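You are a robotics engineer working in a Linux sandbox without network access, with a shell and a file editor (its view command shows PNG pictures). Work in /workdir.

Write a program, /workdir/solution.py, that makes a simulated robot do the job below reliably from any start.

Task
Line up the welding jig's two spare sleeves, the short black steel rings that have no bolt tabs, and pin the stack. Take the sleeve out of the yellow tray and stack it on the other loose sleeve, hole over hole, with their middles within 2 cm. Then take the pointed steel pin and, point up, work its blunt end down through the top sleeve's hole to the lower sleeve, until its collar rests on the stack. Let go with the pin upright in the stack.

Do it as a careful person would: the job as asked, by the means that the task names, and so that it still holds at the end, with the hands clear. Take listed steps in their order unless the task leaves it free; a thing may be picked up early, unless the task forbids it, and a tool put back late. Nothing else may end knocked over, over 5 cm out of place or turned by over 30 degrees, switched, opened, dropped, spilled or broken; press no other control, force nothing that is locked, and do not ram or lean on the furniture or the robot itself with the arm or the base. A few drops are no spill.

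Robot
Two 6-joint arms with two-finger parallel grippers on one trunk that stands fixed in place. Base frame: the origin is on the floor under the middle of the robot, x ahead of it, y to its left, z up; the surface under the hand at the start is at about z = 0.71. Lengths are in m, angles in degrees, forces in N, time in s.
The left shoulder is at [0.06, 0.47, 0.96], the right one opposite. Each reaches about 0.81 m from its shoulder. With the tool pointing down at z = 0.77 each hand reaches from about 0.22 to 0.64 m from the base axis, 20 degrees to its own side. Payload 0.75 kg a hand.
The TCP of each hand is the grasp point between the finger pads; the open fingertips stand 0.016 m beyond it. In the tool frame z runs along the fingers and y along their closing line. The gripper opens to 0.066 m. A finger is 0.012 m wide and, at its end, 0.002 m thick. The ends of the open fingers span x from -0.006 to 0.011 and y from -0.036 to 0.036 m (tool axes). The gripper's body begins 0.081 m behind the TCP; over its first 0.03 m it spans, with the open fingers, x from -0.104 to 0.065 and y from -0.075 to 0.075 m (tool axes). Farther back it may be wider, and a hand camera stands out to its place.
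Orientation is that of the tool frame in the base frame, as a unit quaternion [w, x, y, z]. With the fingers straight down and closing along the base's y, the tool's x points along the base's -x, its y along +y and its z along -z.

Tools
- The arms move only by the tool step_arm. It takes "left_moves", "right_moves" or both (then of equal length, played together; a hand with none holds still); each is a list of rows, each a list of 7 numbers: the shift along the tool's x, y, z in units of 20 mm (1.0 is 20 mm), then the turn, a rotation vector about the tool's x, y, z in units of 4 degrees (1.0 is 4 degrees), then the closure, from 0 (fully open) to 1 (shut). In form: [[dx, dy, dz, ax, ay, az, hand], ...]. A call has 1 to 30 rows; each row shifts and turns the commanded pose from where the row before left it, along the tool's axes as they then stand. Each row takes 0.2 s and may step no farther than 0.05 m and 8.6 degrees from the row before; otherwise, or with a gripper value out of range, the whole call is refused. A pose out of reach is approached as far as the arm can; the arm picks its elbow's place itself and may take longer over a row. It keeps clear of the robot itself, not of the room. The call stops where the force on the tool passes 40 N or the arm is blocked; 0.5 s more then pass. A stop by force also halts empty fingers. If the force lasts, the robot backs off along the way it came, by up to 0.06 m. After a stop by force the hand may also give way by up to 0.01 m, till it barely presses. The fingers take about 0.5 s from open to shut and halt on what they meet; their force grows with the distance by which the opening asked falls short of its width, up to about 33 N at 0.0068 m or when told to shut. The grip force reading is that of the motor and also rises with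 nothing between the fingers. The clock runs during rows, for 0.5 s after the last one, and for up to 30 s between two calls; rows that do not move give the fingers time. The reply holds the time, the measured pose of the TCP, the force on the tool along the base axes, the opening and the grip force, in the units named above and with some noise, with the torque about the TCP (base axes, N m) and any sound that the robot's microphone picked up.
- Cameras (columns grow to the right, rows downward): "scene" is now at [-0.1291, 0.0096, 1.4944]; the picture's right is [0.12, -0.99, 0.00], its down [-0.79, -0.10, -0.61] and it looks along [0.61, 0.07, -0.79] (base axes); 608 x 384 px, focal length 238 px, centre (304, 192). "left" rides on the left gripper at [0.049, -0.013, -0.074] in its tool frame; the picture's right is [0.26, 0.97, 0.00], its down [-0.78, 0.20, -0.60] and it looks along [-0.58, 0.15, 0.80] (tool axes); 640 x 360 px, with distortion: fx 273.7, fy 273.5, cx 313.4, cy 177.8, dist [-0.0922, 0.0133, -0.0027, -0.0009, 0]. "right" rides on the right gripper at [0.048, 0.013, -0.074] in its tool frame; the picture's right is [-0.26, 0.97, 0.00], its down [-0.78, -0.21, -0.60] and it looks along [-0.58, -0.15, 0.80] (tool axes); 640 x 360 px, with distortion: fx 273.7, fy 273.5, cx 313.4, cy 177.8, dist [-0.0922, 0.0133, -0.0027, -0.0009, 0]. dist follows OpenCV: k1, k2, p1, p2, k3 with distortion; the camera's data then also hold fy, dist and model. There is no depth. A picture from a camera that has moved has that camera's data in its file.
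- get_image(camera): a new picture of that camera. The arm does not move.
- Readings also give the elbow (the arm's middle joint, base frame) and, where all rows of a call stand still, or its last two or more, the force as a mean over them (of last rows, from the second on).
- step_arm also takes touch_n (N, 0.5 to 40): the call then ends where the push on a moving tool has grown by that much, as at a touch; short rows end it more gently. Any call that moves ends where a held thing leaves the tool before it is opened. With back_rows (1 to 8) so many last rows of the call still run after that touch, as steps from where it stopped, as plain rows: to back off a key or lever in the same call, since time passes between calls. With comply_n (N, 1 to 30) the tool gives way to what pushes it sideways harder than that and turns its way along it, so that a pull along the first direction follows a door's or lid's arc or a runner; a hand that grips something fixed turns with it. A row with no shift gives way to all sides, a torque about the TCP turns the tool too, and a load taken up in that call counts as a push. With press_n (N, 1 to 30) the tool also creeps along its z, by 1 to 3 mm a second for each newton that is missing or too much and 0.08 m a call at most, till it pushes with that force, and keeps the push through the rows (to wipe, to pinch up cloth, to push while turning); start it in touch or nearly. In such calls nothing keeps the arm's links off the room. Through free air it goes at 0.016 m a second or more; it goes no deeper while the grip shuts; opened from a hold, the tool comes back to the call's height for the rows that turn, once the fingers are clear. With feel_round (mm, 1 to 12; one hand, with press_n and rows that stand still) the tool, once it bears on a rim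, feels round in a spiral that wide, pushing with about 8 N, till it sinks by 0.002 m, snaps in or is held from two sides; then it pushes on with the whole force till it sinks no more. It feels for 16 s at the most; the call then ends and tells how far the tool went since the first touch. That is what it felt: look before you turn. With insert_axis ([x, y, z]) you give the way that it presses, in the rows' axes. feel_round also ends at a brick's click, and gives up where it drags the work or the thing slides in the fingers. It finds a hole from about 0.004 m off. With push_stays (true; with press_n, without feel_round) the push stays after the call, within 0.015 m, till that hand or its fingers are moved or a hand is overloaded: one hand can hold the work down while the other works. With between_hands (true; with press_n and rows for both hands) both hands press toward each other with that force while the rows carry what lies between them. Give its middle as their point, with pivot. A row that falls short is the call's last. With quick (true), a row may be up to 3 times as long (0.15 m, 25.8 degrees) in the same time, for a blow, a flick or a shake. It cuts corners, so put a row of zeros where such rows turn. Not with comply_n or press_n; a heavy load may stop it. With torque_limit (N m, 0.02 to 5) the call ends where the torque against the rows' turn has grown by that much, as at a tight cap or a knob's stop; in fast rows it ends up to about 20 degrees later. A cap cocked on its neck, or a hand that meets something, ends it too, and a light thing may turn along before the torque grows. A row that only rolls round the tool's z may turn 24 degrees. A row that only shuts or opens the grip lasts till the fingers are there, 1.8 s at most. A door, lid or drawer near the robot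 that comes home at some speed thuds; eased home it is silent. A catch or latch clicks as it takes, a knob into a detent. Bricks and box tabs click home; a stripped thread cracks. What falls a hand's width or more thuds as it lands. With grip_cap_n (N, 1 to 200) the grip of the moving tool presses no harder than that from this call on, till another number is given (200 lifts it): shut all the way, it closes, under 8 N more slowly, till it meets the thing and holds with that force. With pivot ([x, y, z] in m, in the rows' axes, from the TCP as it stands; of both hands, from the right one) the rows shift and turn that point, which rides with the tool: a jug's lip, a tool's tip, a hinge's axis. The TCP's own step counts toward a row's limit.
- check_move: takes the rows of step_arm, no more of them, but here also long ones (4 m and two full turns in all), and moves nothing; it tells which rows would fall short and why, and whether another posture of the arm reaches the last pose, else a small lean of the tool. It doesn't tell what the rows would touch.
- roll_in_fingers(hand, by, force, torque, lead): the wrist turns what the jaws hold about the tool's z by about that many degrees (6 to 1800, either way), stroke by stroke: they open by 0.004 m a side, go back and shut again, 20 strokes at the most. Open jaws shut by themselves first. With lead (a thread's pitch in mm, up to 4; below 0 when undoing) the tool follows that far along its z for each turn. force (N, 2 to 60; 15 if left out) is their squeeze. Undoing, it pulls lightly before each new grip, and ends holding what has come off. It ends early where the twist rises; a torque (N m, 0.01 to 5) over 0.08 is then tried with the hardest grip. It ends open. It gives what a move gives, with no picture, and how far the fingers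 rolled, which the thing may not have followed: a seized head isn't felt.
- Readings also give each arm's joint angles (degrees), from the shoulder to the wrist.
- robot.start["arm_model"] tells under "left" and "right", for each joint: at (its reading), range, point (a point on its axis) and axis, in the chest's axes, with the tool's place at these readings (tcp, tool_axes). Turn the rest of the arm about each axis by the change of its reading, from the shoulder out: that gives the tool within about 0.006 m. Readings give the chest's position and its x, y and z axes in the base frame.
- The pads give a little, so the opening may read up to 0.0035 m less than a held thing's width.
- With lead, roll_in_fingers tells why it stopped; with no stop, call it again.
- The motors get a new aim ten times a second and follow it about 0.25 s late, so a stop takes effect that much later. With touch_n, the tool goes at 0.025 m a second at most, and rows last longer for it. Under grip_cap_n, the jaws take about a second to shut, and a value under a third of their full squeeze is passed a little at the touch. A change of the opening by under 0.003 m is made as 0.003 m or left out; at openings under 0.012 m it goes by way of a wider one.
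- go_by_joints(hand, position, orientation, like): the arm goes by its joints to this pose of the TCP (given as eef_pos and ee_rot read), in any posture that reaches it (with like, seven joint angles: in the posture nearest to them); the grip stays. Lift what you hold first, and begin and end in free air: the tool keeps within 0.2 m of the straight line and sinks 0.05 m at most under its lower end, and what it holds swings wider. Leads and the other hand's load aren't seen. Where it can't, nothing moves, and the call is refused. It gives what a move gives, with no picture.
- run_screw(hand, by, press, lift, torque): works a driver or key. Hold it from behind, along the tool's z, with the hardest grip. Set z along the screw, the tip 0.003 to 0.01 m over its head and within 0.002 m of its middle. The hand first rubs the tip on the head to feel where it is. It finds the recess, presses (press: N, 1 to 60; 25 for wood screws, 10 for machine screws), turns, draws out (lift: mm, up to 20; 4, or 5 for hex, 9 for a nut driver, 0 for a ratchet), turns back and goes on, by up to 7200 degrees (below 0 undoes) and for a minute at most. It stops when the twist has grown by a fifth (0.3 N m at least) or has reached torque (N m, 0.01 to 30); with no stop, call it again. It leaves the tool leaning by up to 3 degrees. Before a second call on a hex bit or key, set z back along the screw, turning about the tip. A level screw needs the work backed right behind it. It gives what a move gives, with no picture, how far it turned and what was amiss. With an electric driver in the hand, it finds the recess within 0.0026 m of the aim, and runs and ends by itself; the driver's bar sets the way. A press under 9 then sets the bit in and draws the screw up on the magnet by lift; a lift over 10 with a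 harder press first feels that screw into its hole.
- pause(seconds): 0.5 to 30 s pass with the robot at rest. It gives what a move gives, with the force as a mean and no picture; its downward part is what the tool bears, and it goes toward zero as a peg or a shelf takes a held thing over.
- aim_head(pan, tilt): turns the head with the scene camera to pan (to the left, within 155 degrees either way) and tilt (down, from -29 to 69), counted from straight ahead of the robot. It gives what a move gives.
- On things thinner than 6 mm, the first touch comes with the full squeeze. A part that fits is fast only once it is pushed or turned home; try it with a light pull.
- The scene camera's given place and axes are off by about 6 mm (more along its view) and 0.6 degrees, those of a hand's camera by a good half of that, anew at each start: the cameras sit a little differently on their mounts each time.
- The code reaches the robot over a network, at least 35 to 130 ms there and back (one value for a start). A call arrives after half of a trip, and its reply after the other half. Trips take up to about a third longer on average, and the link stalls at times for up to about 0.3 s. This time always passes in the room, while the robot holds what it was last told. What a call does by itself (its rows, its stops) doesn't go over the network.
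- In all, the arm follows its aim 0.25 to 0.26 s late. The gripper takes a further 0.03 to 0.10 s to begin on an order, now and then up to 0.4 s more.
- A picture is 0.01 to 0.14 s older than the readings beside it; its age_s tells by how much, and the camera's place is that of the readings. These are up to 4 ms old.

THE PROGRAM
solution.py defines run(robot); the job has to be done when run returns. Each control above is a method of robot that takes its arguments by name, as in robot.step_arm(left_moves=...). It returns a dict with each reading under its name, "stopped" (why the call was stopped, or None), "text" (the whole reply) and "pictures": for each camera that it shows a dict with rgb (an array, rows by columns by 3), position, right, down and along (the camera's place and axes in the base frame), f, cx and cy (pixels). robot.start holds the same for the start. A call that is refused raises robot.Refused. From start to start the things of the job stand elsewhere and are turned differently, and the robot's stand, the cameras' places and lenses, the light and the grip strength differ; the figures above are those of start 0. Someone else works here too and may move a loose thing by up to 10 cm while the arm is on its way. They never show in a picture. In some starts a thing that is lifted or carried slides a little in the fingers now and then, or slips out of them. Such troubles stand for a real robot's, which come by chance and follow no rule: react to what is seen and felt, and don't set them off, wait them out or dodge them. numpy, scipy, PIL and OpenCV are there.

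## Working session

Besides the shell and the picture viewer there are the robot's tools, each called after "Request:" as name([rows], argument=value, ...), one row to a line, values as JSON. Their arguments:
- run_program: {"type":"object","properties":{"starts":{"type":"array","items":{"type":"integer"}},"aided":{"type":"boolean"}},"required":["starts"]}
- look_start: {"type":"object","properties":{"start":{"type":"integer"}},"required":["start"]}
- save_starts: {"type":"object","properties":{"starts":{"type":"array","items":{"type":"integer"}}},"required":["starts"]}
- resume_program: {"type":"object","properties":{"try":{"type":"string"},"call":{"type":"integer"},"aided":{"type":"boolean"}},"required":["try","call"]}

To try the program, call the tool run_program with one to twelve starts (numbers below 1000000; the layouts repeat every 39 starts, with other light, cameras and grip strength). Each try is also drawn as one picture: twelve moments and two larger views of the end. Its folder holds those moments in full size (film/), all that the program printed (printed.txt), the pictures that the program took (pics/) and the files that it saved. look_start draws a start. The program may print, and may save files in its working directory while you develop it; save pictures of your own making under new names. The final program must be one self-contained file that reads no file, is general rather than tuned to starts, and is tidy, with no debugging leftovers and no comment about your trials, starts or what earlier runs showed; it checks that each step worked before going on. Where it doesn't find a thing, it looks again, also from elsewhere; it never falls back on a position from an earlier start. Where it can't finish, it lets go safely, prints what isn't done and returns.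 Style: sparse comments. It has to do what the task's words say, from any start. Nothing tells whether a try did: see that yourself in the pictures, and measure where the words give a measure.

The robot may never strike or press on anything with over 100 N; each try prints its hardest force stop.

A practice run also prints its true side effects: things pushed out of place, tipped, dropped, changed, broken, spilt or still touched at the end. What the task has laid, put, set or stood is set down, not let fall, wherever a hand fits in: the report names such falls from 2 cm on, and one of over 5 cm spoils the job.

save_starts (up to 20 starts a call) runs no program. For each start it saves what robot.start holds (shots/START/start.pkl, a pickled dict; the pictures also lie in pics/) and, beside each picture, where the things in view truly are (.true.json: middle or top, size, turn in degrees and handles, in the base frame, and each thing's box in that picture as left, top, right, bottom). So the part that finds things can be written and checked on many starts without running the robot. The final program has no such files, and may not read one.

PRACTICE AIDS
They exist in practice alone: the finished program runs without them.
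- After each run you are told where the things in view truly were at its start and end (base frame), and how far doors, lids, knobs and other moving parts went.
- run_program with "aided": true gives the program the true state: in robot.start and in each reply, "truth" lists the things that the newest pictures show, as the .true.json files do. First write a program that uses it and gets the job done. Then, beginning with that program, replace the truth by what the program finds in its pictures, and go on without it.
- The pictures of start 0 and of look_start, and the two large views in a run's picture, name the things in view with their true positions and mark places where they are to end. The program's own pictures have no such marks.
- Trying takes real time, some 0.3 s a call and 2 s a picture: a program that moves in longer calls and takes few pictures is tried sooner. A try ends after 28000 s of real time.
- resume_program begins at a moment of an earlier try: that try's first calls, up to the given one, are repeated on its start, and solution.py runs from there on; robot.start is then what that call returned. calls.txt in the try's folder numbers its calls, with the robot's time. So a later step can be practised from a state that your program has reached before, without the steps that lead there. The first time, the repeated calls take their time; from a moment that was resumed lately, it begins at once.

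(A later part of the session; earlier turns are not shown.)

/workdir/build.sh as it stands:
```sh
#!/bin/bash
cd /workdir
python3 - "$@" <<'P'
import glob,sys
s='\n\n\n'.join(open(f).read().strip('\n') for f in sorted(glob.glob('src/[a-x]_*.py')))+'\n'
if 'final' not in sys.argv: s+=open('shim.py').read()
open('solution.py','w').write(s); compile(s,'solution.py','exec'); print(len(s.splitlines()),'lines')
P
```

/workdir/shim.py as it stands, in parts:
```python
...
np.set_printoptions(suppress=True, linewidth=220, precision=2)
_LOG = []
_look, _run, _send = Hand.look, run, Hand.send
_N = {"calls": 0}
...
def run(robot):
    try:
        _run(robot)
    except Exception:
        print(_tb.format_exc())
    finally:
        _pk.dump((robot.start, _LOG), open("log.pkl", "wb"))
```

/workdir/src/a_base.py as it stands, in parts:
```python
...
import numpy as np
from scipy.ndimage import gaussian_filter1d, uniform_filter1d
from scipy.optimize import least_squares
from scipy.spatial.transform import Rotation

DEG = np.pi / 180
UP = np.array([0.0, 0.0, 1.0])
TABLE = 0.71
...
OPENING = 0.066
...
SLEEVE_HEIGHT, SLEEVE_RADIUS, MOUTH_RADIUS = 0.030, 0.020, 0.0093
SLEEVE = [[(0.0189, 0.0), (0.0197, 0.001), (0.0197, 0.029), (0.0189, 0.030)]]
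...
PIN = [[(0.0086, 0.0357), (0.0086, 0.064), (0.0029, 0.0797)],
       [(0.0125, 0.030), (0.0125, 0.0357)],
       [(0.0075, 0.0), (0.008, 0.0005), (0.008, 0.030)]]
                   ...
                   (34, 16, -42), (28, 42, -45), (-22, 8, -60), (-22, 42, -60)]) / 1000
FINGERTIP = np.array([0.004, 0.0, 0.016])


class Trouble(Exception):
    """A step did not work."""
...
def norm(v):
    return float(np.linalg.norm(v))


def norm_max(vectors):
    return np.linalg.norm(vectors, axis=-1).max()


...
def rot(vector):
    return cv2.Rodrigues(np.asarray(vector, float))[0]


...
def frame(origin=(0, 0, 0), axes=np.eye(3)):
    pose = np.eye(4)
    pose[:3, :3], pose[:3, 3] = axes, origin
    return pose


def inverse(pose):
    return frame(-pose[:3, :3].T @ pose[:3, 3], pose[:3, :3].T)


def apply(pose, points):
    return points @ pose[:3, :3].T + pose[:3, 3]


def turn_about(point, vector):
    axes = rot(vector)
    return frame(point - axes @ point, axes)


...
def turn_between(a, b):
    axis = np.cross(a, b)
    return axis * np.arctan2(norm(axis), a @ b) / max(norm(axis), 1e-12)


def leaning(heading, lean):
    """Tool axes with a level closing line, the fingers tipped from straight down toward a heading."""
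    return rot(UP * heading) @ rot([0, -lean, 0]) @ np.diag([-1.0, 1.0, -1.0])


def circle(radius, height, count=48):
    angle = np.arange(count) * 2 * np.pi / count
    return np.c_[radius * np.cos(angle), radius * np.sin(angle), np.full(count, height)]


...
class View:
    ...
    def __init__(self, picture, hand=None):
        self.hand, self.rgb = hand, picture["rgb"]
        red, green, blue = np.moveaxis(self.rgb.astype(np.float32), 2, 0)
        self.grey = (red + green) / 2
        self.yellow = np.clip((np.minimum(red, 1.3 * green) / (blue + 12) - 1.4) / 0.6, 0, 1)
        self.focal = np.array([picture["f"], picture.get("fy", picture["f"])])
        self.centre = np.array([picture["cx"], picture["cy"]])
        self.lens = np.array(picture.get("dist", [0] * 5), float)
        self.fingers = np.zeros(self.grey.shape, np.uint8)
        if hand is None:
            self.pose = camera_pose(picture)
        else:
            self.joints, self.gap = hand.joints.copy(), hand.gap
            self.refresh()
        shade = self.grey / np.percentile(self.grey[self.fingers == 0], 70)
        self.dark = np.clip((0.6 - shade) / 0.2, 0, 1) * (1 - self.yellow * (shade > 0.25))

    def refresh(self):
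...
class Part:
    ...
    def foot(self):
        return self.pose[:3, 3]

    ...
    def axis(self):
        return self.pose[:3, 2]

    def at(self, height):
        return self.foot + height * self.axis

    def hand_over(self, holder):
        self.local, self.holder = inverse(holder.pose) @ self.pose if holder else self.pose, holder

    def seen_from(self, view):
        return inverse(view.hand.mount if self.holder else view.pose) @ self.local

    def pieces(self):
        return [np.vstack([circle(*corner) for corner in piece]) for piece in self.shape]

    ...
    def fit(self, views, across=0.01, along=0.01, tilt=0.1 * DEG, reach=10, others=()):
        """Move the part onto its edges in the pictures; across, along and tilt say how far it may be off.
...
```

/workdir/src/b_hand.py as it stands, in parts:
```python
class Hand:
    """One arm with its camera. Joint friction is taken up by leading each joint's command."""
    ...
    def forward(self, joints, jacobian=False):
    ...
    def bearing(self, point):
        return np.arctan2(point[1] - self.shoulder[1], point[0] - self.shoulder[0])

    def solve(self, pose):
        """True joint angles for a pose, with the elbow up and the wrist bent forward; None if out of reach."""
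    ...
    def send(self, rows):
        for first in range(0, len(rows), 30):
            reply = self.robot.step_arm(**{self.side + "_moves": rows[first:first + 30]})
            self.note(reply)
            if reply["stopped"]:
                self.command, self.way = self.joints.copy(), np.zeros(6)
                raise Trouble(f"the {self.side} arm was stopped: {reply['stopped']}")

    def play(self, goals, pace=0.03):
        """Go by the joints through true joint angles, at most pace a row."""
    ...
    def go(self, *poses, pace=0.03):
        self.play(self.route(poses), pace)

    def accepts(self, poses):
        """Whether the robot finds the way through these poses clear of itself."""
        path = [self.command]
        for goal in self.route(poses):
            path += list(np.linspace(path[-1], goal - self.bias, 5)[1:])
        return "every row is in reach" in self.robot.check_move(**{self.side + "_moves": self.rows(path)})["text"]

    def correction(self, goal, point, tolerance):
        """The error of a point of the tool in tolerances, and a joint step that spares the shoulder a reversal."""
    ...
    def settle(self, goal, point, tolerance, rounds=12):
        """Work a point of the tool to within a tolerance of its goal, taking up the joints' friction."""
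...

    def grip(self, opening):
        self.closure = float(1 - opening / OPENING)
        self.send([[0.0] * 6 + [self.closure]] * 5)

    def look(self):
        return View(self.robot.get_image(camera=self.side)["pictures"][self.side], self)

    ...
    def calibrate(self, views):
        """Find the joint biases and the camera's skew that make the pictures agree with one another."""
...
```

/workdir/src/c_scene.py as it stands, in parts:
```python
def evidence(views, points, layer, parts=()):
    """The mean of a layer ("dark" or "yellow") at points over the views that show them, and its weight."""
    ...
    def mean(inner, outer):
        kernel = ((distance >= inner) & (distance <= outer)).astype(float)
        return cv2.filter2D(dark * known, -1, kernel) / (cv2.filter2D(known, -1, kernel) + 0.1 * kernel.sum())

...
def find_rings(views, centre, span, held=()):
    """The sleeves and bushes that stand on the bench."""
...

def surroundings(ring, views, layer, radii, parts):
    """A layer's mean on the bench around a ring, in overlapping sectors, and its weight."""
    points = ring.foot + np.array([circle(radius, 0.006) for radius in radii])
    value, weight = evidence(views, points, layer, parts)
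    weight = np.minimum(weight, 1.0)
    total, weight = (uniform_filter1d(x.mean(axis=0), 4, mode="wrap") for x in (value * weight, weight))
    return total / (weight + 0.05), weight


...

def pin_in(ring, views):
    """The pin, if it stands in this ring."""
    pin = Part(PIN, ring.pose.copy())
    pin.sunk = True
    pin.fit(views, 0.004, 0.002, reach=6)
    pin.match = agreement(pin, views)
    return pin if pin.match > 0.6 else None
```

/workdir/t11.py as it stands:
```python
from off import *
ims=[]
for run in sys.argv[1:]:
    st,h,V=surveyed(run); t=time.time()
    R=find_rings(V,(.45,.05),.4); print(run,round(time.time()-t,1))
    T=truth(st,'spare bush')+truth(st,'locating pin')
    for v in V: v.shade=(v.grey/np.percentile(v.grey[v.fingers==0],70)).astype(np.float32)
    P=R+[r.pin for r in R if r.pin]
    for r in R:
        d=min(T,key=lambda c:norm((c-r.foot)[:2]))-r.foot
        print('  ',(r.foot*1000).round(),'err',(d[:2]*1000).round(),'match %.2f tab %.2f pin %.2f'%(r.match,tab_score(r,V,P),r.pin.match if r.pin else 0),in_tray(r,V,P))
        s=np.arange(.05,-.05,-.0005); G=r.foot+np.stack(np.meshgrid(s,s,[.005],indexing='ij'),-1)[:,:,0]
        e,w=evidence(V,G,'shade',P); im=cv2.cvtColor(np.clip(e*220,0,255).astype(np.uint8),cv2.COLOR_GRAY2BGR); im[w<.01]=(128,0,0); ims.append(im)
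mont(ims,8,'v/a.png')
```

View /workdir/v/a.png

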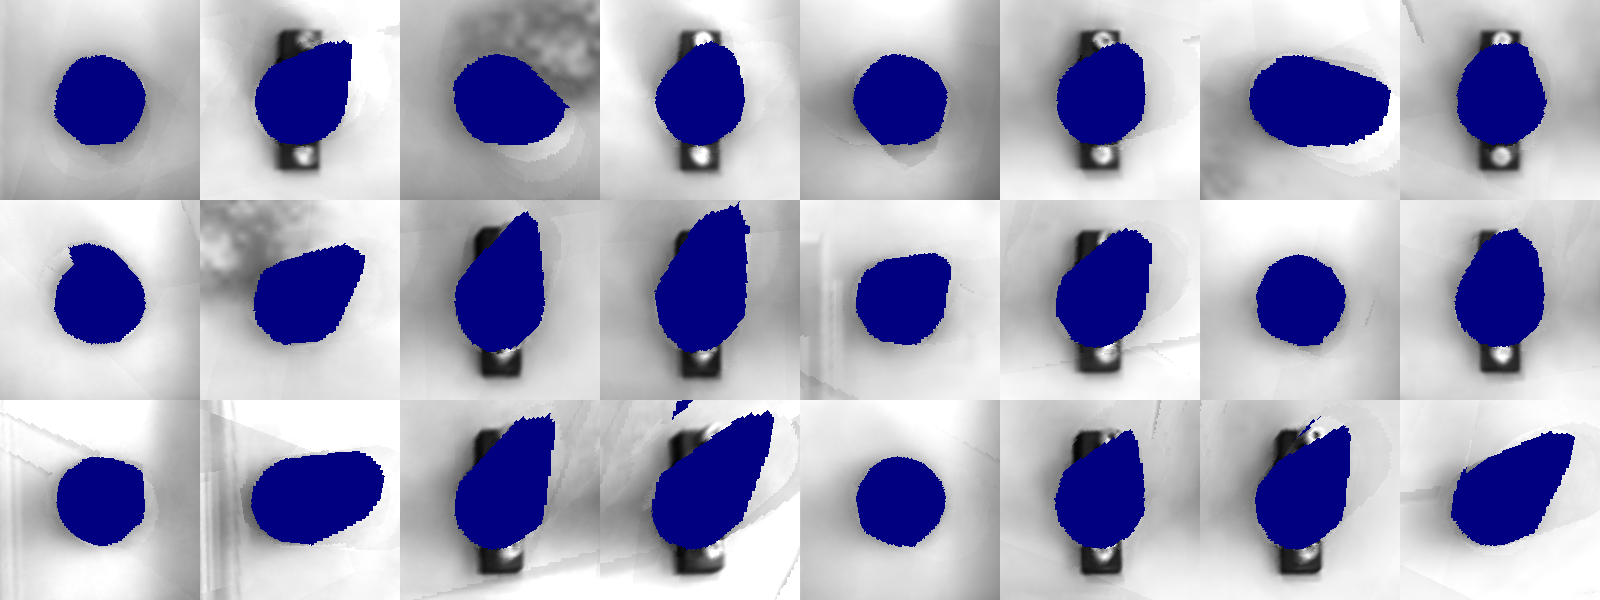

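```bash
cd /workdir; python3 - <<'E'
s=open('src/a_base.py').read()
s=s.replace('''        shade = self.grey / np.percentile(self.grey[self.fingers == 0], 70)
        self.dark = np.clip((0.6 - shade) / 0.2, 0, 1) * (1 - self.yellow * (shade > 0.25))
''','''        self.shade = self.grey / np.percentile(self.grey[self.fingers == 0], 70)
        self.dark = np.clip((0.6 - self.shade) / 0.2, 0, 1) * (1 - self.yellow * (self.shade > 0.25))
''')
s=s.replace('''def turn_about(point, vector):''','''def raised(pose, height):
    return frame(UP * height) @ pose


def backed(pose, distance):
    return pose @ frame(-UP * distance)


def turn_about(point, vector):''')
s=s.replace('''    def seen_from(self, view):''','''    def points(self):
        return apply(self.pose, np.vstack(self.pieces()))

    def seen_from(self, view):''')
open('src/a_base.py','w').write(s)

s=open('src/b_hand.py').read()
s=s.replace('''    def grip(self, opening):''','''    def sink(self, goal, point, pace):
        """Lower a point of the tool along the vertical through its goal; False if it bears on something first."""
        heights = [apply(self.pose, point)[2]]
        floor, window = apply(goal, point)[2], round(0.008 / pace)
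        while heights[-1] > floor:
            step = self.correction(raised(goal, heights[-1] - pace - floor), point, FINE)[1]
            self.play([self.joints + self.bias + step], 0.01)
            heights.append(apply(self.pose, point)[2])
            if len(heights) > window and heights[-1 - window] - heights[-1] < 0.0018:
                return False
        return True

    def grip(self, opening):''')
s=s.replace('''                raise Trouble(f"the {self.side} arm was stopped: {reply['stopped']}")
''','''                raise Trouble(f"the {self.side} arm was stopped: {reply['stopped']}")
''')
open('src/b_hand.py','w').write(s)

s=open('src/a_base.py').read()
s=s.replace('''FINGERTIP = np.array([0.004, 0.0, 0.016])
''','''FINGERTIP, PAD = np.array([0.004, 0.0, 0.016]), np.array([0.003, 0.0, 0.006])
HAND_BOXES = np.array([[(-8, -42, -12), (16, 42, 16)], [(-12, -60, -45), (30, 60, -12)],
                       [(-35, -78, -80), (40, 78, -45)], [(-40, -78, -250), (65, 78, -70)]]) / 1000

# Tolerances of a pose: shifts along, and turns about, the base axes.
FINE = np.array([0.00025, 0.00025, 0.0012, 0.4 * DEG, 0.4 * DEG, 2 * DEG])
SNUG = np.array([0.001, 0.001, 0.0015, 0.7 * DEG, 0.7 * DEG, 2 * DEG])
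LOOSE = np.array([0.004, 0.004, 0.004, 2 * DEG, 2 * DEG, 3 * DEG])
''')
open('src/a_base.py','w').write(s)

s=open('src/c_scene.py').read()
a=s.index('def surroundings'); b=s.index('def pin_in')
s=s[:a]+'''def surroundings(ring, views, layer, parts):
    """A layer's values on the bench close around a ring."""
    points = ring.foot + np.array([circle(radius, 0.005, 90) for radius in np.arange(0.023, 0.0345, 0.001)])
    values, weight = evidence(views, points, layer, parts)
    return values[weight > 0.2]


def plainness(ring, views, parts):
    """Near 1 where nothing black lies around a ring, far below where it has bolt tabs."""
    shades = surroundings(ring, views, "shade", parts)
    return np.percentile(shades, 3) / np.median(shades) if len(shades) > 350 else 0.0


def in_tray(ring, views, parts):
    yellow = surroundings(ring, views, "yellow", parts)
    return len(yellow) > 100 and yellow.mean() > 0.6


'''+s[b:]
open('src/c_scene.py','w').write(s)
E
cat > src/d_job.py <<'E'
# Poses (x, y, z, heading, lean) of the left tool that sweep the bench and vary every wrist joint.
SWEEP = [(0.38, 0.17, 0.91, 0, -25), (0.36, 0.15, 0.94, 10, -30), (0.42, 0.14, 0.91, -35, 30),
         (0.41, 0.14, 0.88, -60, -10), (0.24, 0.01, 0.88, -10, -15), (0.29, 0.03, 0.90, -110, -20),
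         (0.37, 0.04, 0.88, -115, -15), (0.36, -0.03, 0.87, -120, 30), (0.37, 0.08, 0.87, -105, 30),
         (0.38, 0.31, 0.88, -150, -25), (0.39, 0.34, 0.91, -145, -25), (0.33, 0.27, 0.89, -110, -20)]


def pad_at(point, axes):
    return frame(point - axes @ PAD, axes)


def clearance(tool, points):
    """The least distance from the hand to the points."""
    local = apply(inverse(tool), points)[:, None]
    outside = np.maximum(np.maximum(HAND_BOXES[:, 0] - local, local - HAND_BOXES[:, 1]), 0)
    return np.linalg.norm(outside, axis=-1).min()


def level_distance(a, b):
    return norm((a - b)[:2])


class Job:
    def __init__(self, robot):
        self.hand, self.idle = Hand(robot, "left"), Hand(robot, "right")
        self.upper = self.lower = self.pin = self.held = None
        self.bushes = []

    # Looking

    def survey(self):
        hand, views = self.hand, []
        for x, y, z, heading, lean in SWEEP:
            hand.go(frame((x, y * hand.mirror, z), leaning(heading * DEG * hand.mirror, lean * DEG)))
            views.append(hand.look())
        if not hand.calibrated and not hand.calibrate(views):
            raise Trouble("the hand's camera could not be calibrated")
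        rings = find_rings(views, (0.45, 0.05 * hand.mirror), 0.4)
        parts = rings + [ring.pin for ring in rings if ring.pin]
        plain = [ring for ring in rings if plainness(ring, views, parts) > 0.42]
        self.bushes = [ring for ring in rings if ring not in plain]
        self.upper = next((ring for ring in plain if in_tray(ring, views, parts)), None)
        self.lower = next((ring for ring in plain if not in_tray(ring, views, parts)), None)
        self.pin = next((ring.pin for ring in rings if ring.pin), None)
        if None in (self.upper, self.lower, self.pin):
            raise Trouble("the sleeves and the pin were not all found")

    def things(self, *without):
        return [part for part in (self.pin, self.upper, self.lower, *self.bushes) if part and part not in without]

    def track(self, part, view, reach):
        """Measure a standing part afresh; it has to be close to where it was."""
        others = [other for other in self.things(part, *self.bushes)
                  if other.holder or (other.foot[2] > part.foot[2] - 0.02 and other.shape is PIN)
                  or other.foot[2] > part.foot[2] + 0.02]
        fitted = copy(part)
        fitted.fit([view], 0.01, 0.003, 0.3 * DEG, reach, others)
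        if fitted.match < 0.6:
            raise Trouble("a part is not where it was")
        part.local = fitted.local

    def track_held(self, view, *behind):
        """Measure how the held part sits in the fingers; True if that has changed."""
        part = self.held
        for reach in (5, 14, 30):
            fitted = copy(part)
            if fitted.fit([view], 0.005, 0.005, 5 * DEG, reach, behind) > 0.65:
                slid = norm_max(fitted.points() - part.points()) > 0.0007
                if slid or not behind:
                    part.local = fitted.local
                return slid
        raise Trouble("the held part is not where it was in the fingers")

    # Planning

    def postures(self, point, lean, obstacles):
        """Headings from which the pads reach a point at this lean, with their costs, best first."""
        hand, found = self.hand, []
        for turn in np.arange(-110, 61, 10) * DEG * hand.mirror:
            pose = pad_at(point, leaning(hand.bearing(point) + turn, lean))
            poses = [backed(pose, 0.07), raised(pose, 0.04), pose]
            joints = [hand.solve(p) for p in poses]
            stretch = norm(backed(pose, hand.wrist_length)[:3, 3] - hand.shoulder)
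            if any(q is None for q in joints) or stretch > hand.REACH:
                continue
            bend, room = min(q[4] for q in joints), min(clearance(p, obstacles) for p in poses)
            if bend > 13 * DEG and room > 0.008:
                cost = ((turn / (50 * DEG)) ** 2 + (max(28 * DEG - bend, 0) / (10 * DEG)) ** 2
                        + (max(stretch - 0.56, 0) / 0.015) ** 2 + (max(0.03 - room, 0) / 0.01) ** 2)
                found.append((cost, hand.bearing(point) + turn))
        return sorted(found)

    def plan(self, points, obstacles, leans):
        """One lean for all the points, and a heading for each."""
        options = {lean: [self.postures(point, lean, obstacles) for point in points] for lean in leans}
        while True:
            costs = {lean: sum(found[0][0] for found in lists) + ((lean - 18 * DEG) / (10 * DEG)) ** 2
                     for lean, lists in options.items() if all(lists)}
            if not costs:
                raise Trouble("no posture of the arm reaches the part")
            lean = min(costs, key=costs.get)
            for point, found in zip(points, options[lean]):
                pose = pad_at(point - [0.008, 0, 0], leaning(found[0][1], lean))
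                if not self.hand.accepts([raised(pose, 0.15), backed(pose, 0.07), pose]):
                    found.pop(0)
                    break
            else:
                return lean, [found[0][1] for found in options[lean]]

    def obstacles(self, *without):
        return np.vstack([part.points()[::4] for part in self.things(self.held, *without)])

    def travel(self, goal):
        """Go to a pose on the lowest way that clears everything."""
        hand, obstacles = self.hand, self.obstacles()
        load = apply(self.held.local, np.vstack(self.held.pieces())[::4]) if self.held else FINGERTIP[None]
        for level in np.arange(0.78, 1.0, 0.015):
            poses = [raised(pose, max(level - pose[2, 3], 0)) for pose in (hand.pose, goal)]
            ends = [hand.solve(pose) for pose in poses]
            if any(joints is None for joints in ends):
                continue
            way = [hand.forward(joints) for joints in np.linspace(*ends, 16)]
            carried = np.vstack([apply(pose, load) for pose in way])
            if (carried[:, 2].min() > TABLE + 0.052 and cdist(carried, obstacles).min() > 0.018
                    and min(clearance(pose, obstacles) for pose in way) > 0.018 and hand.accepts(poses + [goal])):
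                hand.settle(poses[0], PAD, LOOSE * [3, 3, 1, 2, 2, 2], 4)
                hand.go(poses[1], goal, pace=0.02 if self.held else 0.03)
                return
        raise Trouble("there is no clear way")

    # Handling

    def take(self, part, height, axes):
        hand = self.hand
        self.travel(backed(pad_at(part.at(height), axes), 0.07))
        hand.grip(OPENING)
        for distance, reach in ((0.03, 20), (0.0, 8)):
            self.track(part, hand.look(), reach)
            hand.settle(backed(pad_at(part.at(height), axes), distance), PAD, SNUG if distance == 0 else LOOSE)
        self.track(part, hand.look(), 8)
        hand.settle(pad_at(part.at(height), axes), PAD, SNUG)
        hand.grip(0)
        if abs(hand.gap - (0.0165 if part.shape is PIN else 0.04)) > 0.003:
            raise Trouble("the grip missed")
        part.hand_over(hand)
        self.held, start = part, hand.pose
        for height in (0.002, 0.006, 0.012, 0.02, 0.028, 0.038):
            hand.settle(raised(start, height), part.local[:3, 3], SNUG, 4 if part.shape is PIN else 1)
        part.sunk = False
        self.track_held(hand.look())

    def over(self, foot, axis, heading):
        """The tool's pose that puts the held part's foot at a point, along an axis."""
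        local = self.held.local
        axes = leaning(heading, np.arctan2(-local[0, 2], -local[2, 2]))
        axes = rot(turn_between(axes @ local[:3, 2], axis)) @ axes
        return frame(foot - axes @ local[:3, 3], axes)

    def line_up(self, ring, heading):
        """Bring the held part's foot just above a ring, axis on axis."""
        hand, part = self.hand, self.held
        behind = [ring] if part.shape is SLEEVE else []

        def hover(gap):
            return self.over(ring.at(SLEEVE_HEIGHT + gap), ring.axis, heading)

        def watch(reach):
            view = hand.look()
            self.track_held(view, *behind)
            self.track(ring, view, reach)

        self.travel(raised(backed(hover(0.01), 0.05), -0.0) @ frame((0.02, 0, 0)))
        watch(20)
        hand.settle(hover(0.014), part.local[:3, 3], LOOSE)
        watch(10)
        for gap in (0.008, 0.004, 0.003, 0.003, 0.003, 0.003):
            hand.settle(hover(gap), part.local[:3, 3], FINE)
            watch(5)
            if gap < 0.005 and level_distance(part.foot, ring.at(SLEEVE_HEIGHT)) < 0.0004:
                break
        return hover

    def let_go(self):
        hand = self.hand
        self.held.hand_over(None)
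        self.held = None
        hand.grip(OPENING)
        start = hand.pose
        hand.settle(backed(start, 0.012), PAD, LOOSE, 3)
        hand.settle(backed(start, 0.05), PAD, LOOSE * 2, 2)

    def stack(self):
        hand, upper, lower = self.hand, self.upper, self.lower
        lean, headings = self.plan([upper.at(0.019), lower.at(0.049)], self.obstacles(upper, lower), np.arange(14, 39, 4) * DEG)
        self.take(upper, 0.019, leaning(headings[0], lean))
        hover = self.line_up(lower, headings[1])
        if hand.sink(hover(-0.008), upper.local[:3, 3], 0.001):
            raise Trouble("the sleeve found no support")
        self.let_go()
        view = hand.look()
        self.track(upper, view, 8)
        self.track(lower, view, 8)

    def insert(self):
        hand, pin, upper = self.hand, self.pin, self.upper
        lean, headings = self.plan([pin.at(0.05), upper.at(0.08)], self.obstacles(pin, upper), np.arange(14, 47, 4) * DEG)
        self.take(pin, 0.05, leaning(headings[0], lean))
        hover = self.line_up(upper, headings[1])
        if not hand.sink(hover(-0.005), pin.local[:3, 3], 0.001):
            hand.look()
            raise Trouble("the pin missed the hole")
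        hand.sink(hover(-0.04), pin.local[:3, 3], 0.002)
        pin.sunk = True
        hand.look()
        self.let_go()
        view = hand.look()
        self.track(pin, view, 8)
        self.track(upper, view, 8)


def run(robot):
    job = Job(robot)
    job.idle.go(frame((0.3, 0.4 * job.idle.mirror, 1.0), leaning(0, 0)))
    job.survey()
    job.stack()
    job.insert()
    job.hand.go(raised(job.hand.pose, 0.1))
E
sed -i 's/from scipy.ndimage import gaussian_filter1d, uniform_filter1d/from scipy.ndimage import gaussian_filter1d/; s/^from scipy.spatial.transform/from scipy.spatial.distance import cdist\nfrom scipy.spatial.transform/' src/a_base.py
cat > devhooks.py <<'E'
def _wrap(cls, name, after=None, before=None):
    f = getattr(cls, name)
    def g(self, *a, **k):
        if before: before(self, *a, **k)
        try: r = f(self, *a, **k)
        except Trouble as t:
            print("  !", name, t); raise
        if after: after(self, r, *a, **k)
        return r
    setattr(cls, name, g)
def _nm(j, p): return "pin" if p is j.pin else "upper" if p is j.upper else "lower" if p is j.lower else "?"
def _send2(self, rows):
    _N["calls"] += 1
    _send(self, rows)
Hand.send = _send2
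def _tr(j, r, part, view, reach):
    s = ""
    if j.held: s = "rel %s" % ((j.held.foot - part.at(.03)) * 1e3)
    print("  v%d %s %s ax %s m %.2f %s" % (view.index, _nm(j, part), (part.foot * 1e3).round(1), np.degrees(part.axis[:2]).round(1), _LOG[view.index]["fits"][-1][3], s))
_wrap(Job, "track", _tr)
def _th(j, r, view, *b):
    l = j.held.local
    print("  v%d held %s ax %s m %.2f %s" % (view.index, (l[:3, 3] * 1e3).round(1), np.degrees([np.arctan2(-l[0, 2], -l[2, 2]), l[1, 2]]).round(1), _LOG[view.index]["fits"][-1][3], "SLID" if r else ""))
_wrap(Job, "track_held", _th)
_wrap(Job, "plan", lambda j, r, *a: print("plan", np.degrees(r[0]), np.degrees(r[1])))
def _sb(h, *a): _N["c0"] = _N["calls"]
def _se(h, r, goal, point, tol, *a):
    if tol is FINE or not r and not a: print("    settle", r, _N["calls"] - _N["c0"], (h.correction(goal, point, tol)[0] * tol * np.repeat([1e3, 57.3], 3)))
_wrap(Hand, "settle", _se, _sb)
_wrap(Hand, "sink", lambda h, r, goal, point, pace: print("    sink", r, _N["calls"] - _N["c0"], (h.correction(goal, point, FINE)[0] * FINE * np.repeat([1e3, 57.3], 3))), _sb)
_wrap(Hand, "grip", lambda h, r, o: print("    grip", o, h.gap) if o == 0 else None)
_wrap(Hand, "calibrate", lambda h, r, v: print("cal", r, np.degrees(h.bias)))
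E
./build.sh; sed -i 's/tab_score(r,V,P)/plainness(r,V,P)/' t11.py; python3 t11.py runs/010_start* | grep -v runs | cut -c20-
```

```text
882 lines
 err [5. 3.] match 0.92 tab 0.80 pin 0.00 True
 err [ 7. 86.] match 0.79 tab 0.16 pin 0.00 False
 err [9. 4.] match 0.94 tab 0.75 pin 0.00 False
 err [6. 6.] match 0.80 tab 0.23 pin 0.83 False
 err [-1.  4.] match 0.85 tab 0.67 pin 0.00 True
 err [ 0. 84.] match 0.84 tab 0.21 pin 0.00 False
8.] err [1. 2.] match 1.00 tab 0.62 pin 0.00 False
 err [-1.  5.] match 0.71 tab 0.20 pin 0.70 False
 err [ 5. -6.] match 0.96 tab 0.82 pin 0.00 True
 err [ 1. -5.] match 0.98 tab 0.53 pin 0.00 False
 err [ 2. 72.] match 0.84 tab 0.15 pin 0.00 False
 err [ 2. -8.] match 0.79 tab 0.17 pin 0.86 False
 err [-9. -0.] match 0.98 tab 0.71 pin 0.00 False
 err [-9. 80.] match 0.86 tab 0.19 pin 0.00 False
 err [-8.  1.] match 0.95 tab 0.76 pin 0.00 True
 err [-8.  0.] match 0.78 tab 0.22 pin 0.90 False
 err [-6. -5.] match 0.90 tab 0.73 pin 0.00 True
4.] err [-9. -6.] match 0.98 tab 0.52 pin 0.00 False
 err [-8. -8.] match 0.75 tab 0.14 pin 0.87 False
 err [-9. 72.] match 0.83 tab 0.10 pin 0.00 False
 err [-12.  -7.] match 0.95 tab 0.75 pin 0.00 True
 err [-12. -10.] match 0.81 tab 0.14 pin 0.91 False
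 err [-13.  70.] match 0.87 tab 0.16 pin 0.00 False
 err [-15.  -9.] match 1.00 tab 0.65 pin 0.00 False
```

Request:
run_program(starts=[1], aided=true)

```text
start 1: the program ran to its end; ended at 119 s after 106 calls; force stops 0; side effects: none; picture: runs/011_start1/film.png
truly, at the start (base frame, m): spare bush middle [0.33, 0.23, 0.729], turned -90.0 degrees; spare bush middle [0.498, 0.009, 0.725], turned -25.0 degrees; locating pin middle [0.53, 0.18, 0.75], turned -90.0 degrees; pin tray middle [0.35, 0.23, 0.727], turned -90.0 degrees; shim middle [0.5, -0.215, 0.711], turned -65.0 degrees; gusset bracket middle [0.65, 0.2, 0.728], turned -78.0 degrees
truly, at the end (base frame, m): spare bush middle [0.5, 0.008, 0.755], turned -133.0 degrees; spare bush middle [0.498, 0.009, 0.725], turned -25.0 degrees; locating pin middle [0.53, 0.18, 0.75], turned -90.0 degrees; shim middle [0.5, -0.215, 0.711], turned -65.0 degrees; gusset bracket middle [0.65, 0.2, 0.728], turned -78.0 degrees; pin tray middle [0.35, 0.23, 0.727], turned -90.0 degrees; shim middle [0.61, -0.275, 0.712], turned -125.0 degrees
cal True [ 0.   -0.16 -0.09 -0.13 -0.67  1.66]
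plan 22.0 [  8.81 -36.11]
  v12 upper [333.  230.4 714.2] ax [-0.1  0. ] m 1.00 
  v13 upper [332.5 230.7 713.7] ax [-0.2  0.1] m 0.99 
  v14 upper [332.4 230.8 713.3] ax [-0.4  0. ] m 0.93 
    grip 0 0.0414
  v15 held [ 9.6  0.  23.6] ax [21.1  0.9] m 0.96 SLID
  v16 held [ 9.6  0.  23.6] ax [21.1  0.9] m 0.92 
  v16 lower [501.9  10.4 710.3] ax [-0. -0.] m 1.00 rel [-33.54  23.86  47.94]
  v17 held [ 9.6  0.  23.6] ax [21.1  0.9] m 0.90 
  v17 lower [502.7   9.9 709. ] ax [-0. -0.] m 0.97 rel [-2.07  1.58 15.34]
    settle True 10 [ 0.02 -0.07 -0.03 -0.38 -0.11 -0.57]
  v18 held [ 9.6  0.  23.6] ax [21.1  0.9] m 0.91 
  v18 lower [502.3  10.4 707.6] ax [-0. -0.] m 1.00 rel [ 0.31 -0.49  9.42]
    settle True 6 [-0.09 -0.11 -0.12 -0.13 -0.17 -0.53]
  v19 held [ 9.6  0.  23.6] ax [21.1  0.9] m 0.90 
  v19 lower [502.8  10.1 708. ] ax [-0.  -0.1] m 1.00 rel [-0.35  0.42  3.63]
    settle False 12 [ 1.54 -0.04  1.07 -0.13 -0.41 -0.19]
  v20 held [ 9.2  0.2 23.9] ax [20.1  0.5] m 0.86 SLID
  v20 lower [502.7   9.8 708.3] ax [-0.1 -0.1] m 1.00 rel [-1.04  0.2   1.42]
    settle True 2 [-0.16  0.25 -0.61  0.21  0.04 -0.37]
  v21 held [ 9.2  0.2 23.9] ax [20.1  0.5] m 0.87 
  v21 lower [503.2   9.8 707.6] ax [-0.  -0.1] m 0.95 rel [-0.28 -0.27  4.32]
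    sink False 10 [-0.75 -0.07 -9.82  0.05  0.13 -0.03]
  v22 upper [504.    9.1 740.2] ax [-0.3 -0. ] m 0.71 
  v22 lower [503.1   9.7 708. ] ax [-0.  -0.1] m 0.98 
  ! plan no posture of the arm reaches the part
Traceback (most recent call last):
  File "solution.py", line 878, in run
    _run(robot)
    ~~~~^^^^^^^
  File "solution.py", line 848, in run
    job.insert()
    ~~~~~~~~~~^^
  File "solution.py", line 828, in insert
    lean, headings = self.plan([pin.at(0.05), upper.at(0.08)], self.obstacles(pin, upper), np.arange(14, 47, 4) * DEG)
                     ~~~~~~~~~^^^^^^^^^^^^^^^^^^^^^^^^^^^^^^^^^^^^^^^^^^^^^^^^^^^^^^^^^^^^^^^^^^^^^^^^^^^^^^^^^^^^^^^^
  File "<string>", line 5, in g
  File "solution.py", line 722, in plan
    raise Trouble("no posture of the arm reaches the part")
<run_path>.Trouble: no posture of the arm reaches the part
```

```bash
cd /workdir; python3 - <<'E'
s=open('src/d_job.py').read()
s=s.replace('''    def postures(self, point, lean, obstacles):''','''    def postures(self, point, lean):''')
s=s.replace('''        hand, found = self.hand, []
        for turn''','''        hand, obstacles, found = self.hand, self.obstacles(), []
        obstacles = obstacles[np.linalg.norm((obstacles - point)[:, :2], axis=1) > 0.025]
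        for turn''')
s=s.replace("def plan(self, points, obstacles, leans)","def plan(self, points, leans)").replace("self.postures(point, lean, obstacles)","self.postures(point, lean)")
s=s.replace(" self.obstacles(upper, lower),","").replace(" self.obstacles(pin, upper),","")
s=s.replace('''    def obstacles(self, *without):
        return np.vstack([part.points()[::4] for part in self.things(self.held, *without)])''','''    def obstacles(self):
        return np.vstack([part.points()[::4] for part in self.things(self.held)])''')
open('src/d_job.py','w').write(s)
s=open('devhooks.py').read()
s=s.replace('''    _send(self, rows)
''','''    _send(self, rows)
    _MOV.append((self.side, self.command.copy(), self.joints.copy(), len(rows), _sys._getframe(3).f_code.co_name if _sys._getframe(2).f_code.co_name == "g" else _sys._getframe(2).f_code.co_name, self.gap, len(_LOG)))
''')
open('devhooks.py','w').write(s)
s=open('shim.py').read()
s=s.replace("_LOG = []","_LOG, _MOV = [], []").replace('''open("log.pkl", "wb"))''','''open("log.pkl", "wb")); _pk.dump(_MOV, open("mov.pkl", "wb"))''')
open('shim.py','w').write(s)
E
./build.sh
```

```text
883 lines
```

Request:
run_program(starts=[1,3], aided=true)

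```text
start 1: the program ran to its end; ended at 176 s after 168 calls; force stops 0; side effects: pin is still touched; picture: runs/012_start1/film.png
truly, at the start (base frame, m): spare bush middle [0.33, 0.23, 0.729], turned -90.0 degrees; spare bush middle [0.498, 0.009, 0.725], turned -25.0 degrees; locating pin middle [0.53, 0.18, 0.75], turned -90.0 degrees; pin tray middle [0.35, 0.23, 0.727], turned -90.0 degrees; shim middle [0.5, -0.215, 0.711], turned -65.0 degrees; gusset bracket middle [0.65, 0.2, 0.728], turned -78.0 degrees
truly, at the end (base frame, m): spare bush middle [0.499, 0.009, 0.755], turned -134.0 degrees; spare bush middle [0.498, 0.009, 0.725], turned -25.0 degrees; locating pin middle [0.501, 0.009, 0.814], turned -93.0 degrees; shim middle [0.5, -0.215, 0.711], turned -65.0 degrees; gusset bracket middle [0.65, 0.2, 0.728], turned -78.0 degrees; pin tray middle [0.35, 0.23, 0.727], turned -90.0 degrees; shim middle [0.61, -0.275, 0.712], turned -125.0 degrees
truly, parts that move: front right hand clamp turns from 0 (shut) to 75 (open) degrees: -0 at the start, -0 to -0 on the way, -0 at the end
-0.] m 1.00 rel [-34.71  23.52  47.54]
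  v17 held [10.   0.1 24. ] ax [21.1  0.6] m 0.90 
  v17 lower [502.9   9.7 709.2] ax [-0. -0.] m 0.99 rel [-2.57  0.48 15.44]
    settle False 12 [-0.49 -0.34  0.88 -0.32 -0.17 -0.87]
  v18 held [10.   0.1 24. ] ax [21.1  0.6] m 0.89 
  v18 lower [503.2   9.7 708.1] ax [-0. -0.] m 0.99 rel [0.18 0.37 8.19]
    settle True 4 [ 0.06 -0.09  0.89 -0.07 -0.1   0.  ]
  v19 held [10.   0.1 24. ] ax [21.1  0.6] m 0.87 
  v19 lower [503.2   9.7 707.8] ax [-0.  -0.1] m 0.99 rel [-0.09  0.08  3.43]
    sink False 8 [-1.29  0.45 -9.84  0.11  0.42  0.14]
  v20 upper [504.9   8.6 740.3] ax [-0.5  0.1] m 0.72 
  v20 lower [503.4   9.2 707.9] ax [-0.  -0.1] m 1.00 
plan 22.0 [-41.34 -46.08]
  v21 pin [534.5 180.9 711.3] ax [-0.1  0. ] m 0.86 
  v22 pin [534.5 181.1 710.7] ax [-0.2  0. ] m 0.83 
  v23 pin [534.3 181.4 710.6] ax [-0.2 -0. ] m 0.66 
    grip 0 0.017
  v24 held [20.9  0.2 51.8] ax [19.5 -0.1] m 0.99 SLID
  v25 held [21.   0.2 51.8] ax [19.5 -0.1] m 0.99 
  v25 upper [505.6   8.2 740.2] ax [-0.5  0.1] m 0.63 rel [-24.56  27.47  58.75]
  v26 held [21.   0.3 51.7] ax [19.5 -0.1] m 0.97 
  v26 upper [505.4   8.8 740.4] ax [-0.5  0.1] m 0.99 rel [-1.43  0.88 13.97]
    settle True 2 [0.04 0.14 0.01 0.21 0.01 0.25]
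  v27 held [20.9  0.2 51.7] ax [19.5 -0.1] m 0.99 
  v27 upper [505.5   8.6 740.5] ax [-0.6  0.2] m 0.92 rel [-0.13 -0.04  7.88]
    settle False 12 [-0.44 -0.12 -2.29 -0.31 -0.28  0.05]
  v28 held [20.9  0.3 51.7] ax [19.4 -0.1] m 0.99 
  v28 upper [505.3   8.7 740.2] ax [-0.6  0.2] m 0.96 rel [0.61 0.03 6.54]
    settle True 5 [-0.18  0.22  1.16 -0.12 -0.22  0.2 ]
  v29 held [20.9  0.3 51.7] ax [19.4 -0.2] m 0.97 
  v29 upper [505.2   8.9 740.4] ax [-0.6  0.3] m 0.92 rel [ 0.33 -0.46  1.69]
    settle True 4 [ 0.18 -0.06 -0.89  0.08  0.04  0.13]
  v30 held [20.8  0.3 51.7] ax [19.3 -0.2] m 0.99 
  v30 upper [504.4   9.5 740.2] ax [-0.7  0.4] m 0.92 rel [ 0.66 -0.6   4.15]
    settle True 4 [ 0.09 -0.22 -0.55  0.02  0.04  0.14]
  v31 held [20.8  0.3 51.7] ax [19.2 -0.2] m 0.99 
  v31 upper [504.3   9.7 740.1] ax [-0.7  0.5] m 0.94 rel [-0.   -0.    3.59]
    sink False 8 [-1.21  0.11 -9.31  0.13  0.33  0.02]
Traceback (most recent call last):
  File "solution.py", line 879, in run
    _run(robot)
    ~~~~^^^^^^^
  File "solution.py", line 849, in run
    job.insert()
    ~~~~~~~~~~^^
  File "solution.py", line 834, in insert
    raise Trouble("the pin missed the hole")
<run_path>.Trouble: the pin missed the hole

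start 3: the program ran to its end; ended at 231 s after 226 calls; force stops 0; side effects: none; picture: runs/012_start3/film.png
truly, at the start (base frame, m): spare bush middle [0.28, 0.18, 0.729], turned -90.0 degrees; spare bush middle [0.379, 0.036, 0.725], turned 108.0 degrees; locating pin middle [0.48, 0.13, 0.75], turned -90.0 degrees; shim middle [0.45, -0.265, 0.711], turned -65.0 degrees; pin tray middle [0.3, 0.18, 0.727], turned -90.0 degrees; gusset bracket middle [0.6, 0.15, 0.728], turned -78.0 degrees; shim middle [0.56, -0.325, 0.712], turned -125.0 degrees; gusset bracket middle [0.5, 0.69, 0.758], turned -90.0 degrees; front right hand clamp middle [0.723, -0.119, 1.195], turned to -0.0 degrees (shut 0.0, open 75.0)
truly, at the end (base frame, m): spare bush middle [0.377, 0.035, 0.755], turned -144.0 degrees; spare bush middle [0.379, 0.036, 0.725], turned 108.0 degrees; locating pin middle [0.377, 0.034, 0.78], turned -95.0 degrees; pin tray middle [0.3, 0.18, 0.727], turned -90.0 degrees; gusset bracket middle [0.6, 0.15, 0.728], turned -78.0 degrees; shim middle [0.45, -0.265, 0.711], turned -65.0 degrees; shim middle [0.56, -0.325, 0.712], turned -125.0 degrees
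truly, parts that move: front right hand clamp turns from 0 (shut) to 75 (open) degrees: -0 at the start, -0 to -0 on the way, -0 at the end
x [17.2  0.2] m 1.00 
  v17 lower [381.7  33.1 708.1] ax [-0.1 -0. ] m 0.94 rel [-0.13  0.97 13.88]
    settle True 8 [ 0.01  0.17  1.15 -0.25 -0.17 -0.14]
  v18 held [ 8.4  0.4 24.8] ax [17.2  0.2] m 0.99 
  v18 lower [381.9  33.  708. ] ax [-0.1 -0.1] m 0.94 rel [-0.1  -0.08  6.96]
    settle False 12 [ 1.38  0.24  2.43 -0.01 -0.12  0.25]
  v19 held [ 8.4  0.4 24.8] ax [17.2  0.2] m 0.99 
  v19 lower [381.7  32.9 707.7] ax [-0.1 -0.1] m 0.92 rel [-1.28 -0.15  1.93]
    settle True 6 [ 0.14  0.2  -0.35  0.38  0.03  0.03]
  v20 held [ 8.4  0.4 24.8] ax [17.2  0.2] m 0.98 
  v20 lower [381.6  32.9 707.7] ax [-0.2 -0.1] m 0.92 rel [-0.02 -0.2   3.35]
    sink False 8 [ -0.55   0.95 -13.44   0.14   0.12   0.24]
  v21 upper [379.1  31.6 739.8] ax [-0.3  0. ] m 0.77 
  v21 lower [381.8  32.6 708.1] ax [-0.1 -0.1] m 0.89 
plan 18.0 [-49.11 -53.99]
  v22 pin [482.7 126.5 711.8] ax [-0. -0.] m 0.94 
  v23 pin [483.  126.7 710.9] ax [-0.1  0.1] m 0.96 
  v24 pin [483.1 126.4 710.3] ax [-0.1  0.1] m 0.84 
    grip 0 0.0168
  v25 held [18.4  1.1 52.5] ax [14.8 -0.9] m 1.00 SLID
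  v26 held [18.4  1.  52.5] ax [14.9 -0.9] m 0.98 
  v26 upper [379.1  31.4 740.7] ax [-0.4  0. ] m 0.64 rel [-16.64  25.32  54.73]
  v27 held [18.3  1.  52.5] ax [14.8 -0.9] m 1.00 
  v27 upper [379.4  31.7 740.2] ax [-0.5  0. ] m 0.80 rel [-0.96  0.12 14.78]
    settle False 12 [-0.49  0.93 -0.46 -0.13 -0.28 -0.09]
  v28 held [18.3  1.  52.6] ax [14.8 -0.8] m 0.99 
  v28 upper [379.3  31.7 740.3] ax [-0.6  0. ] m 0.81 rel [ 0.49 -1.06  8.3 ]
    settle False 12 [ 0.55 -0.12  0.52 -0.12 -0.27  0.13]
  v29 held [18.3  0.9 52.5] ax [14.8 -0.8] m 1.00 
  v29 upper [379.2  32.1 740.1] ax [-0.6  0. ] m 0.71 rel [-0.43 -0.2   3.67]
    settle False 12 [ 0.1  -0.1   0.94 -0.22 -0.08  0.23]
  v30 held [18.3  0.9 52.6] ax [14.8 -0.7] m 1.00 
  v30 upper [379.4  31.9 740.1] ax [-0.7  0. ] m 0.70 rel [-0.33  0.24  2.06]
    settle False 12 [ 0.05 -0.58  0.56  0.17  0.34 -0.02]
  v31 held [18.3  0.9 52.5] ax [14.7 -0.7] m 0.99 
  v31 upper [378.7  32.4 739.9] ax [-0.8  0. ] m 0.72 rel [0.69 0.11 2.69]
    settle True 11 [ 0.01 -0.19  0.6  -0.37 -0.03 -0.04]
  v32 held [18.2  0.9 52.6] ax [14.7 -0.7] m 1.00 
  v32 upper [379.   32.6 740.1] ax [-0.9  0. ] m 0.71 rel [-0.35 -0.09  2.14]
    sink True 9 [-1.   -0.27  0.3  -0.13  0.31  0.04]
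    sink False 16 [ -0.35   1.03 -10.82   0.36  -0.03   0.05]
  v34 pin [379.2  31.6 741.2] ax [-0.9  0.5] m 0.99 
  v34 upper [379.1  32.1 740. ] ax [-0.8  0. ] m 0.65
```

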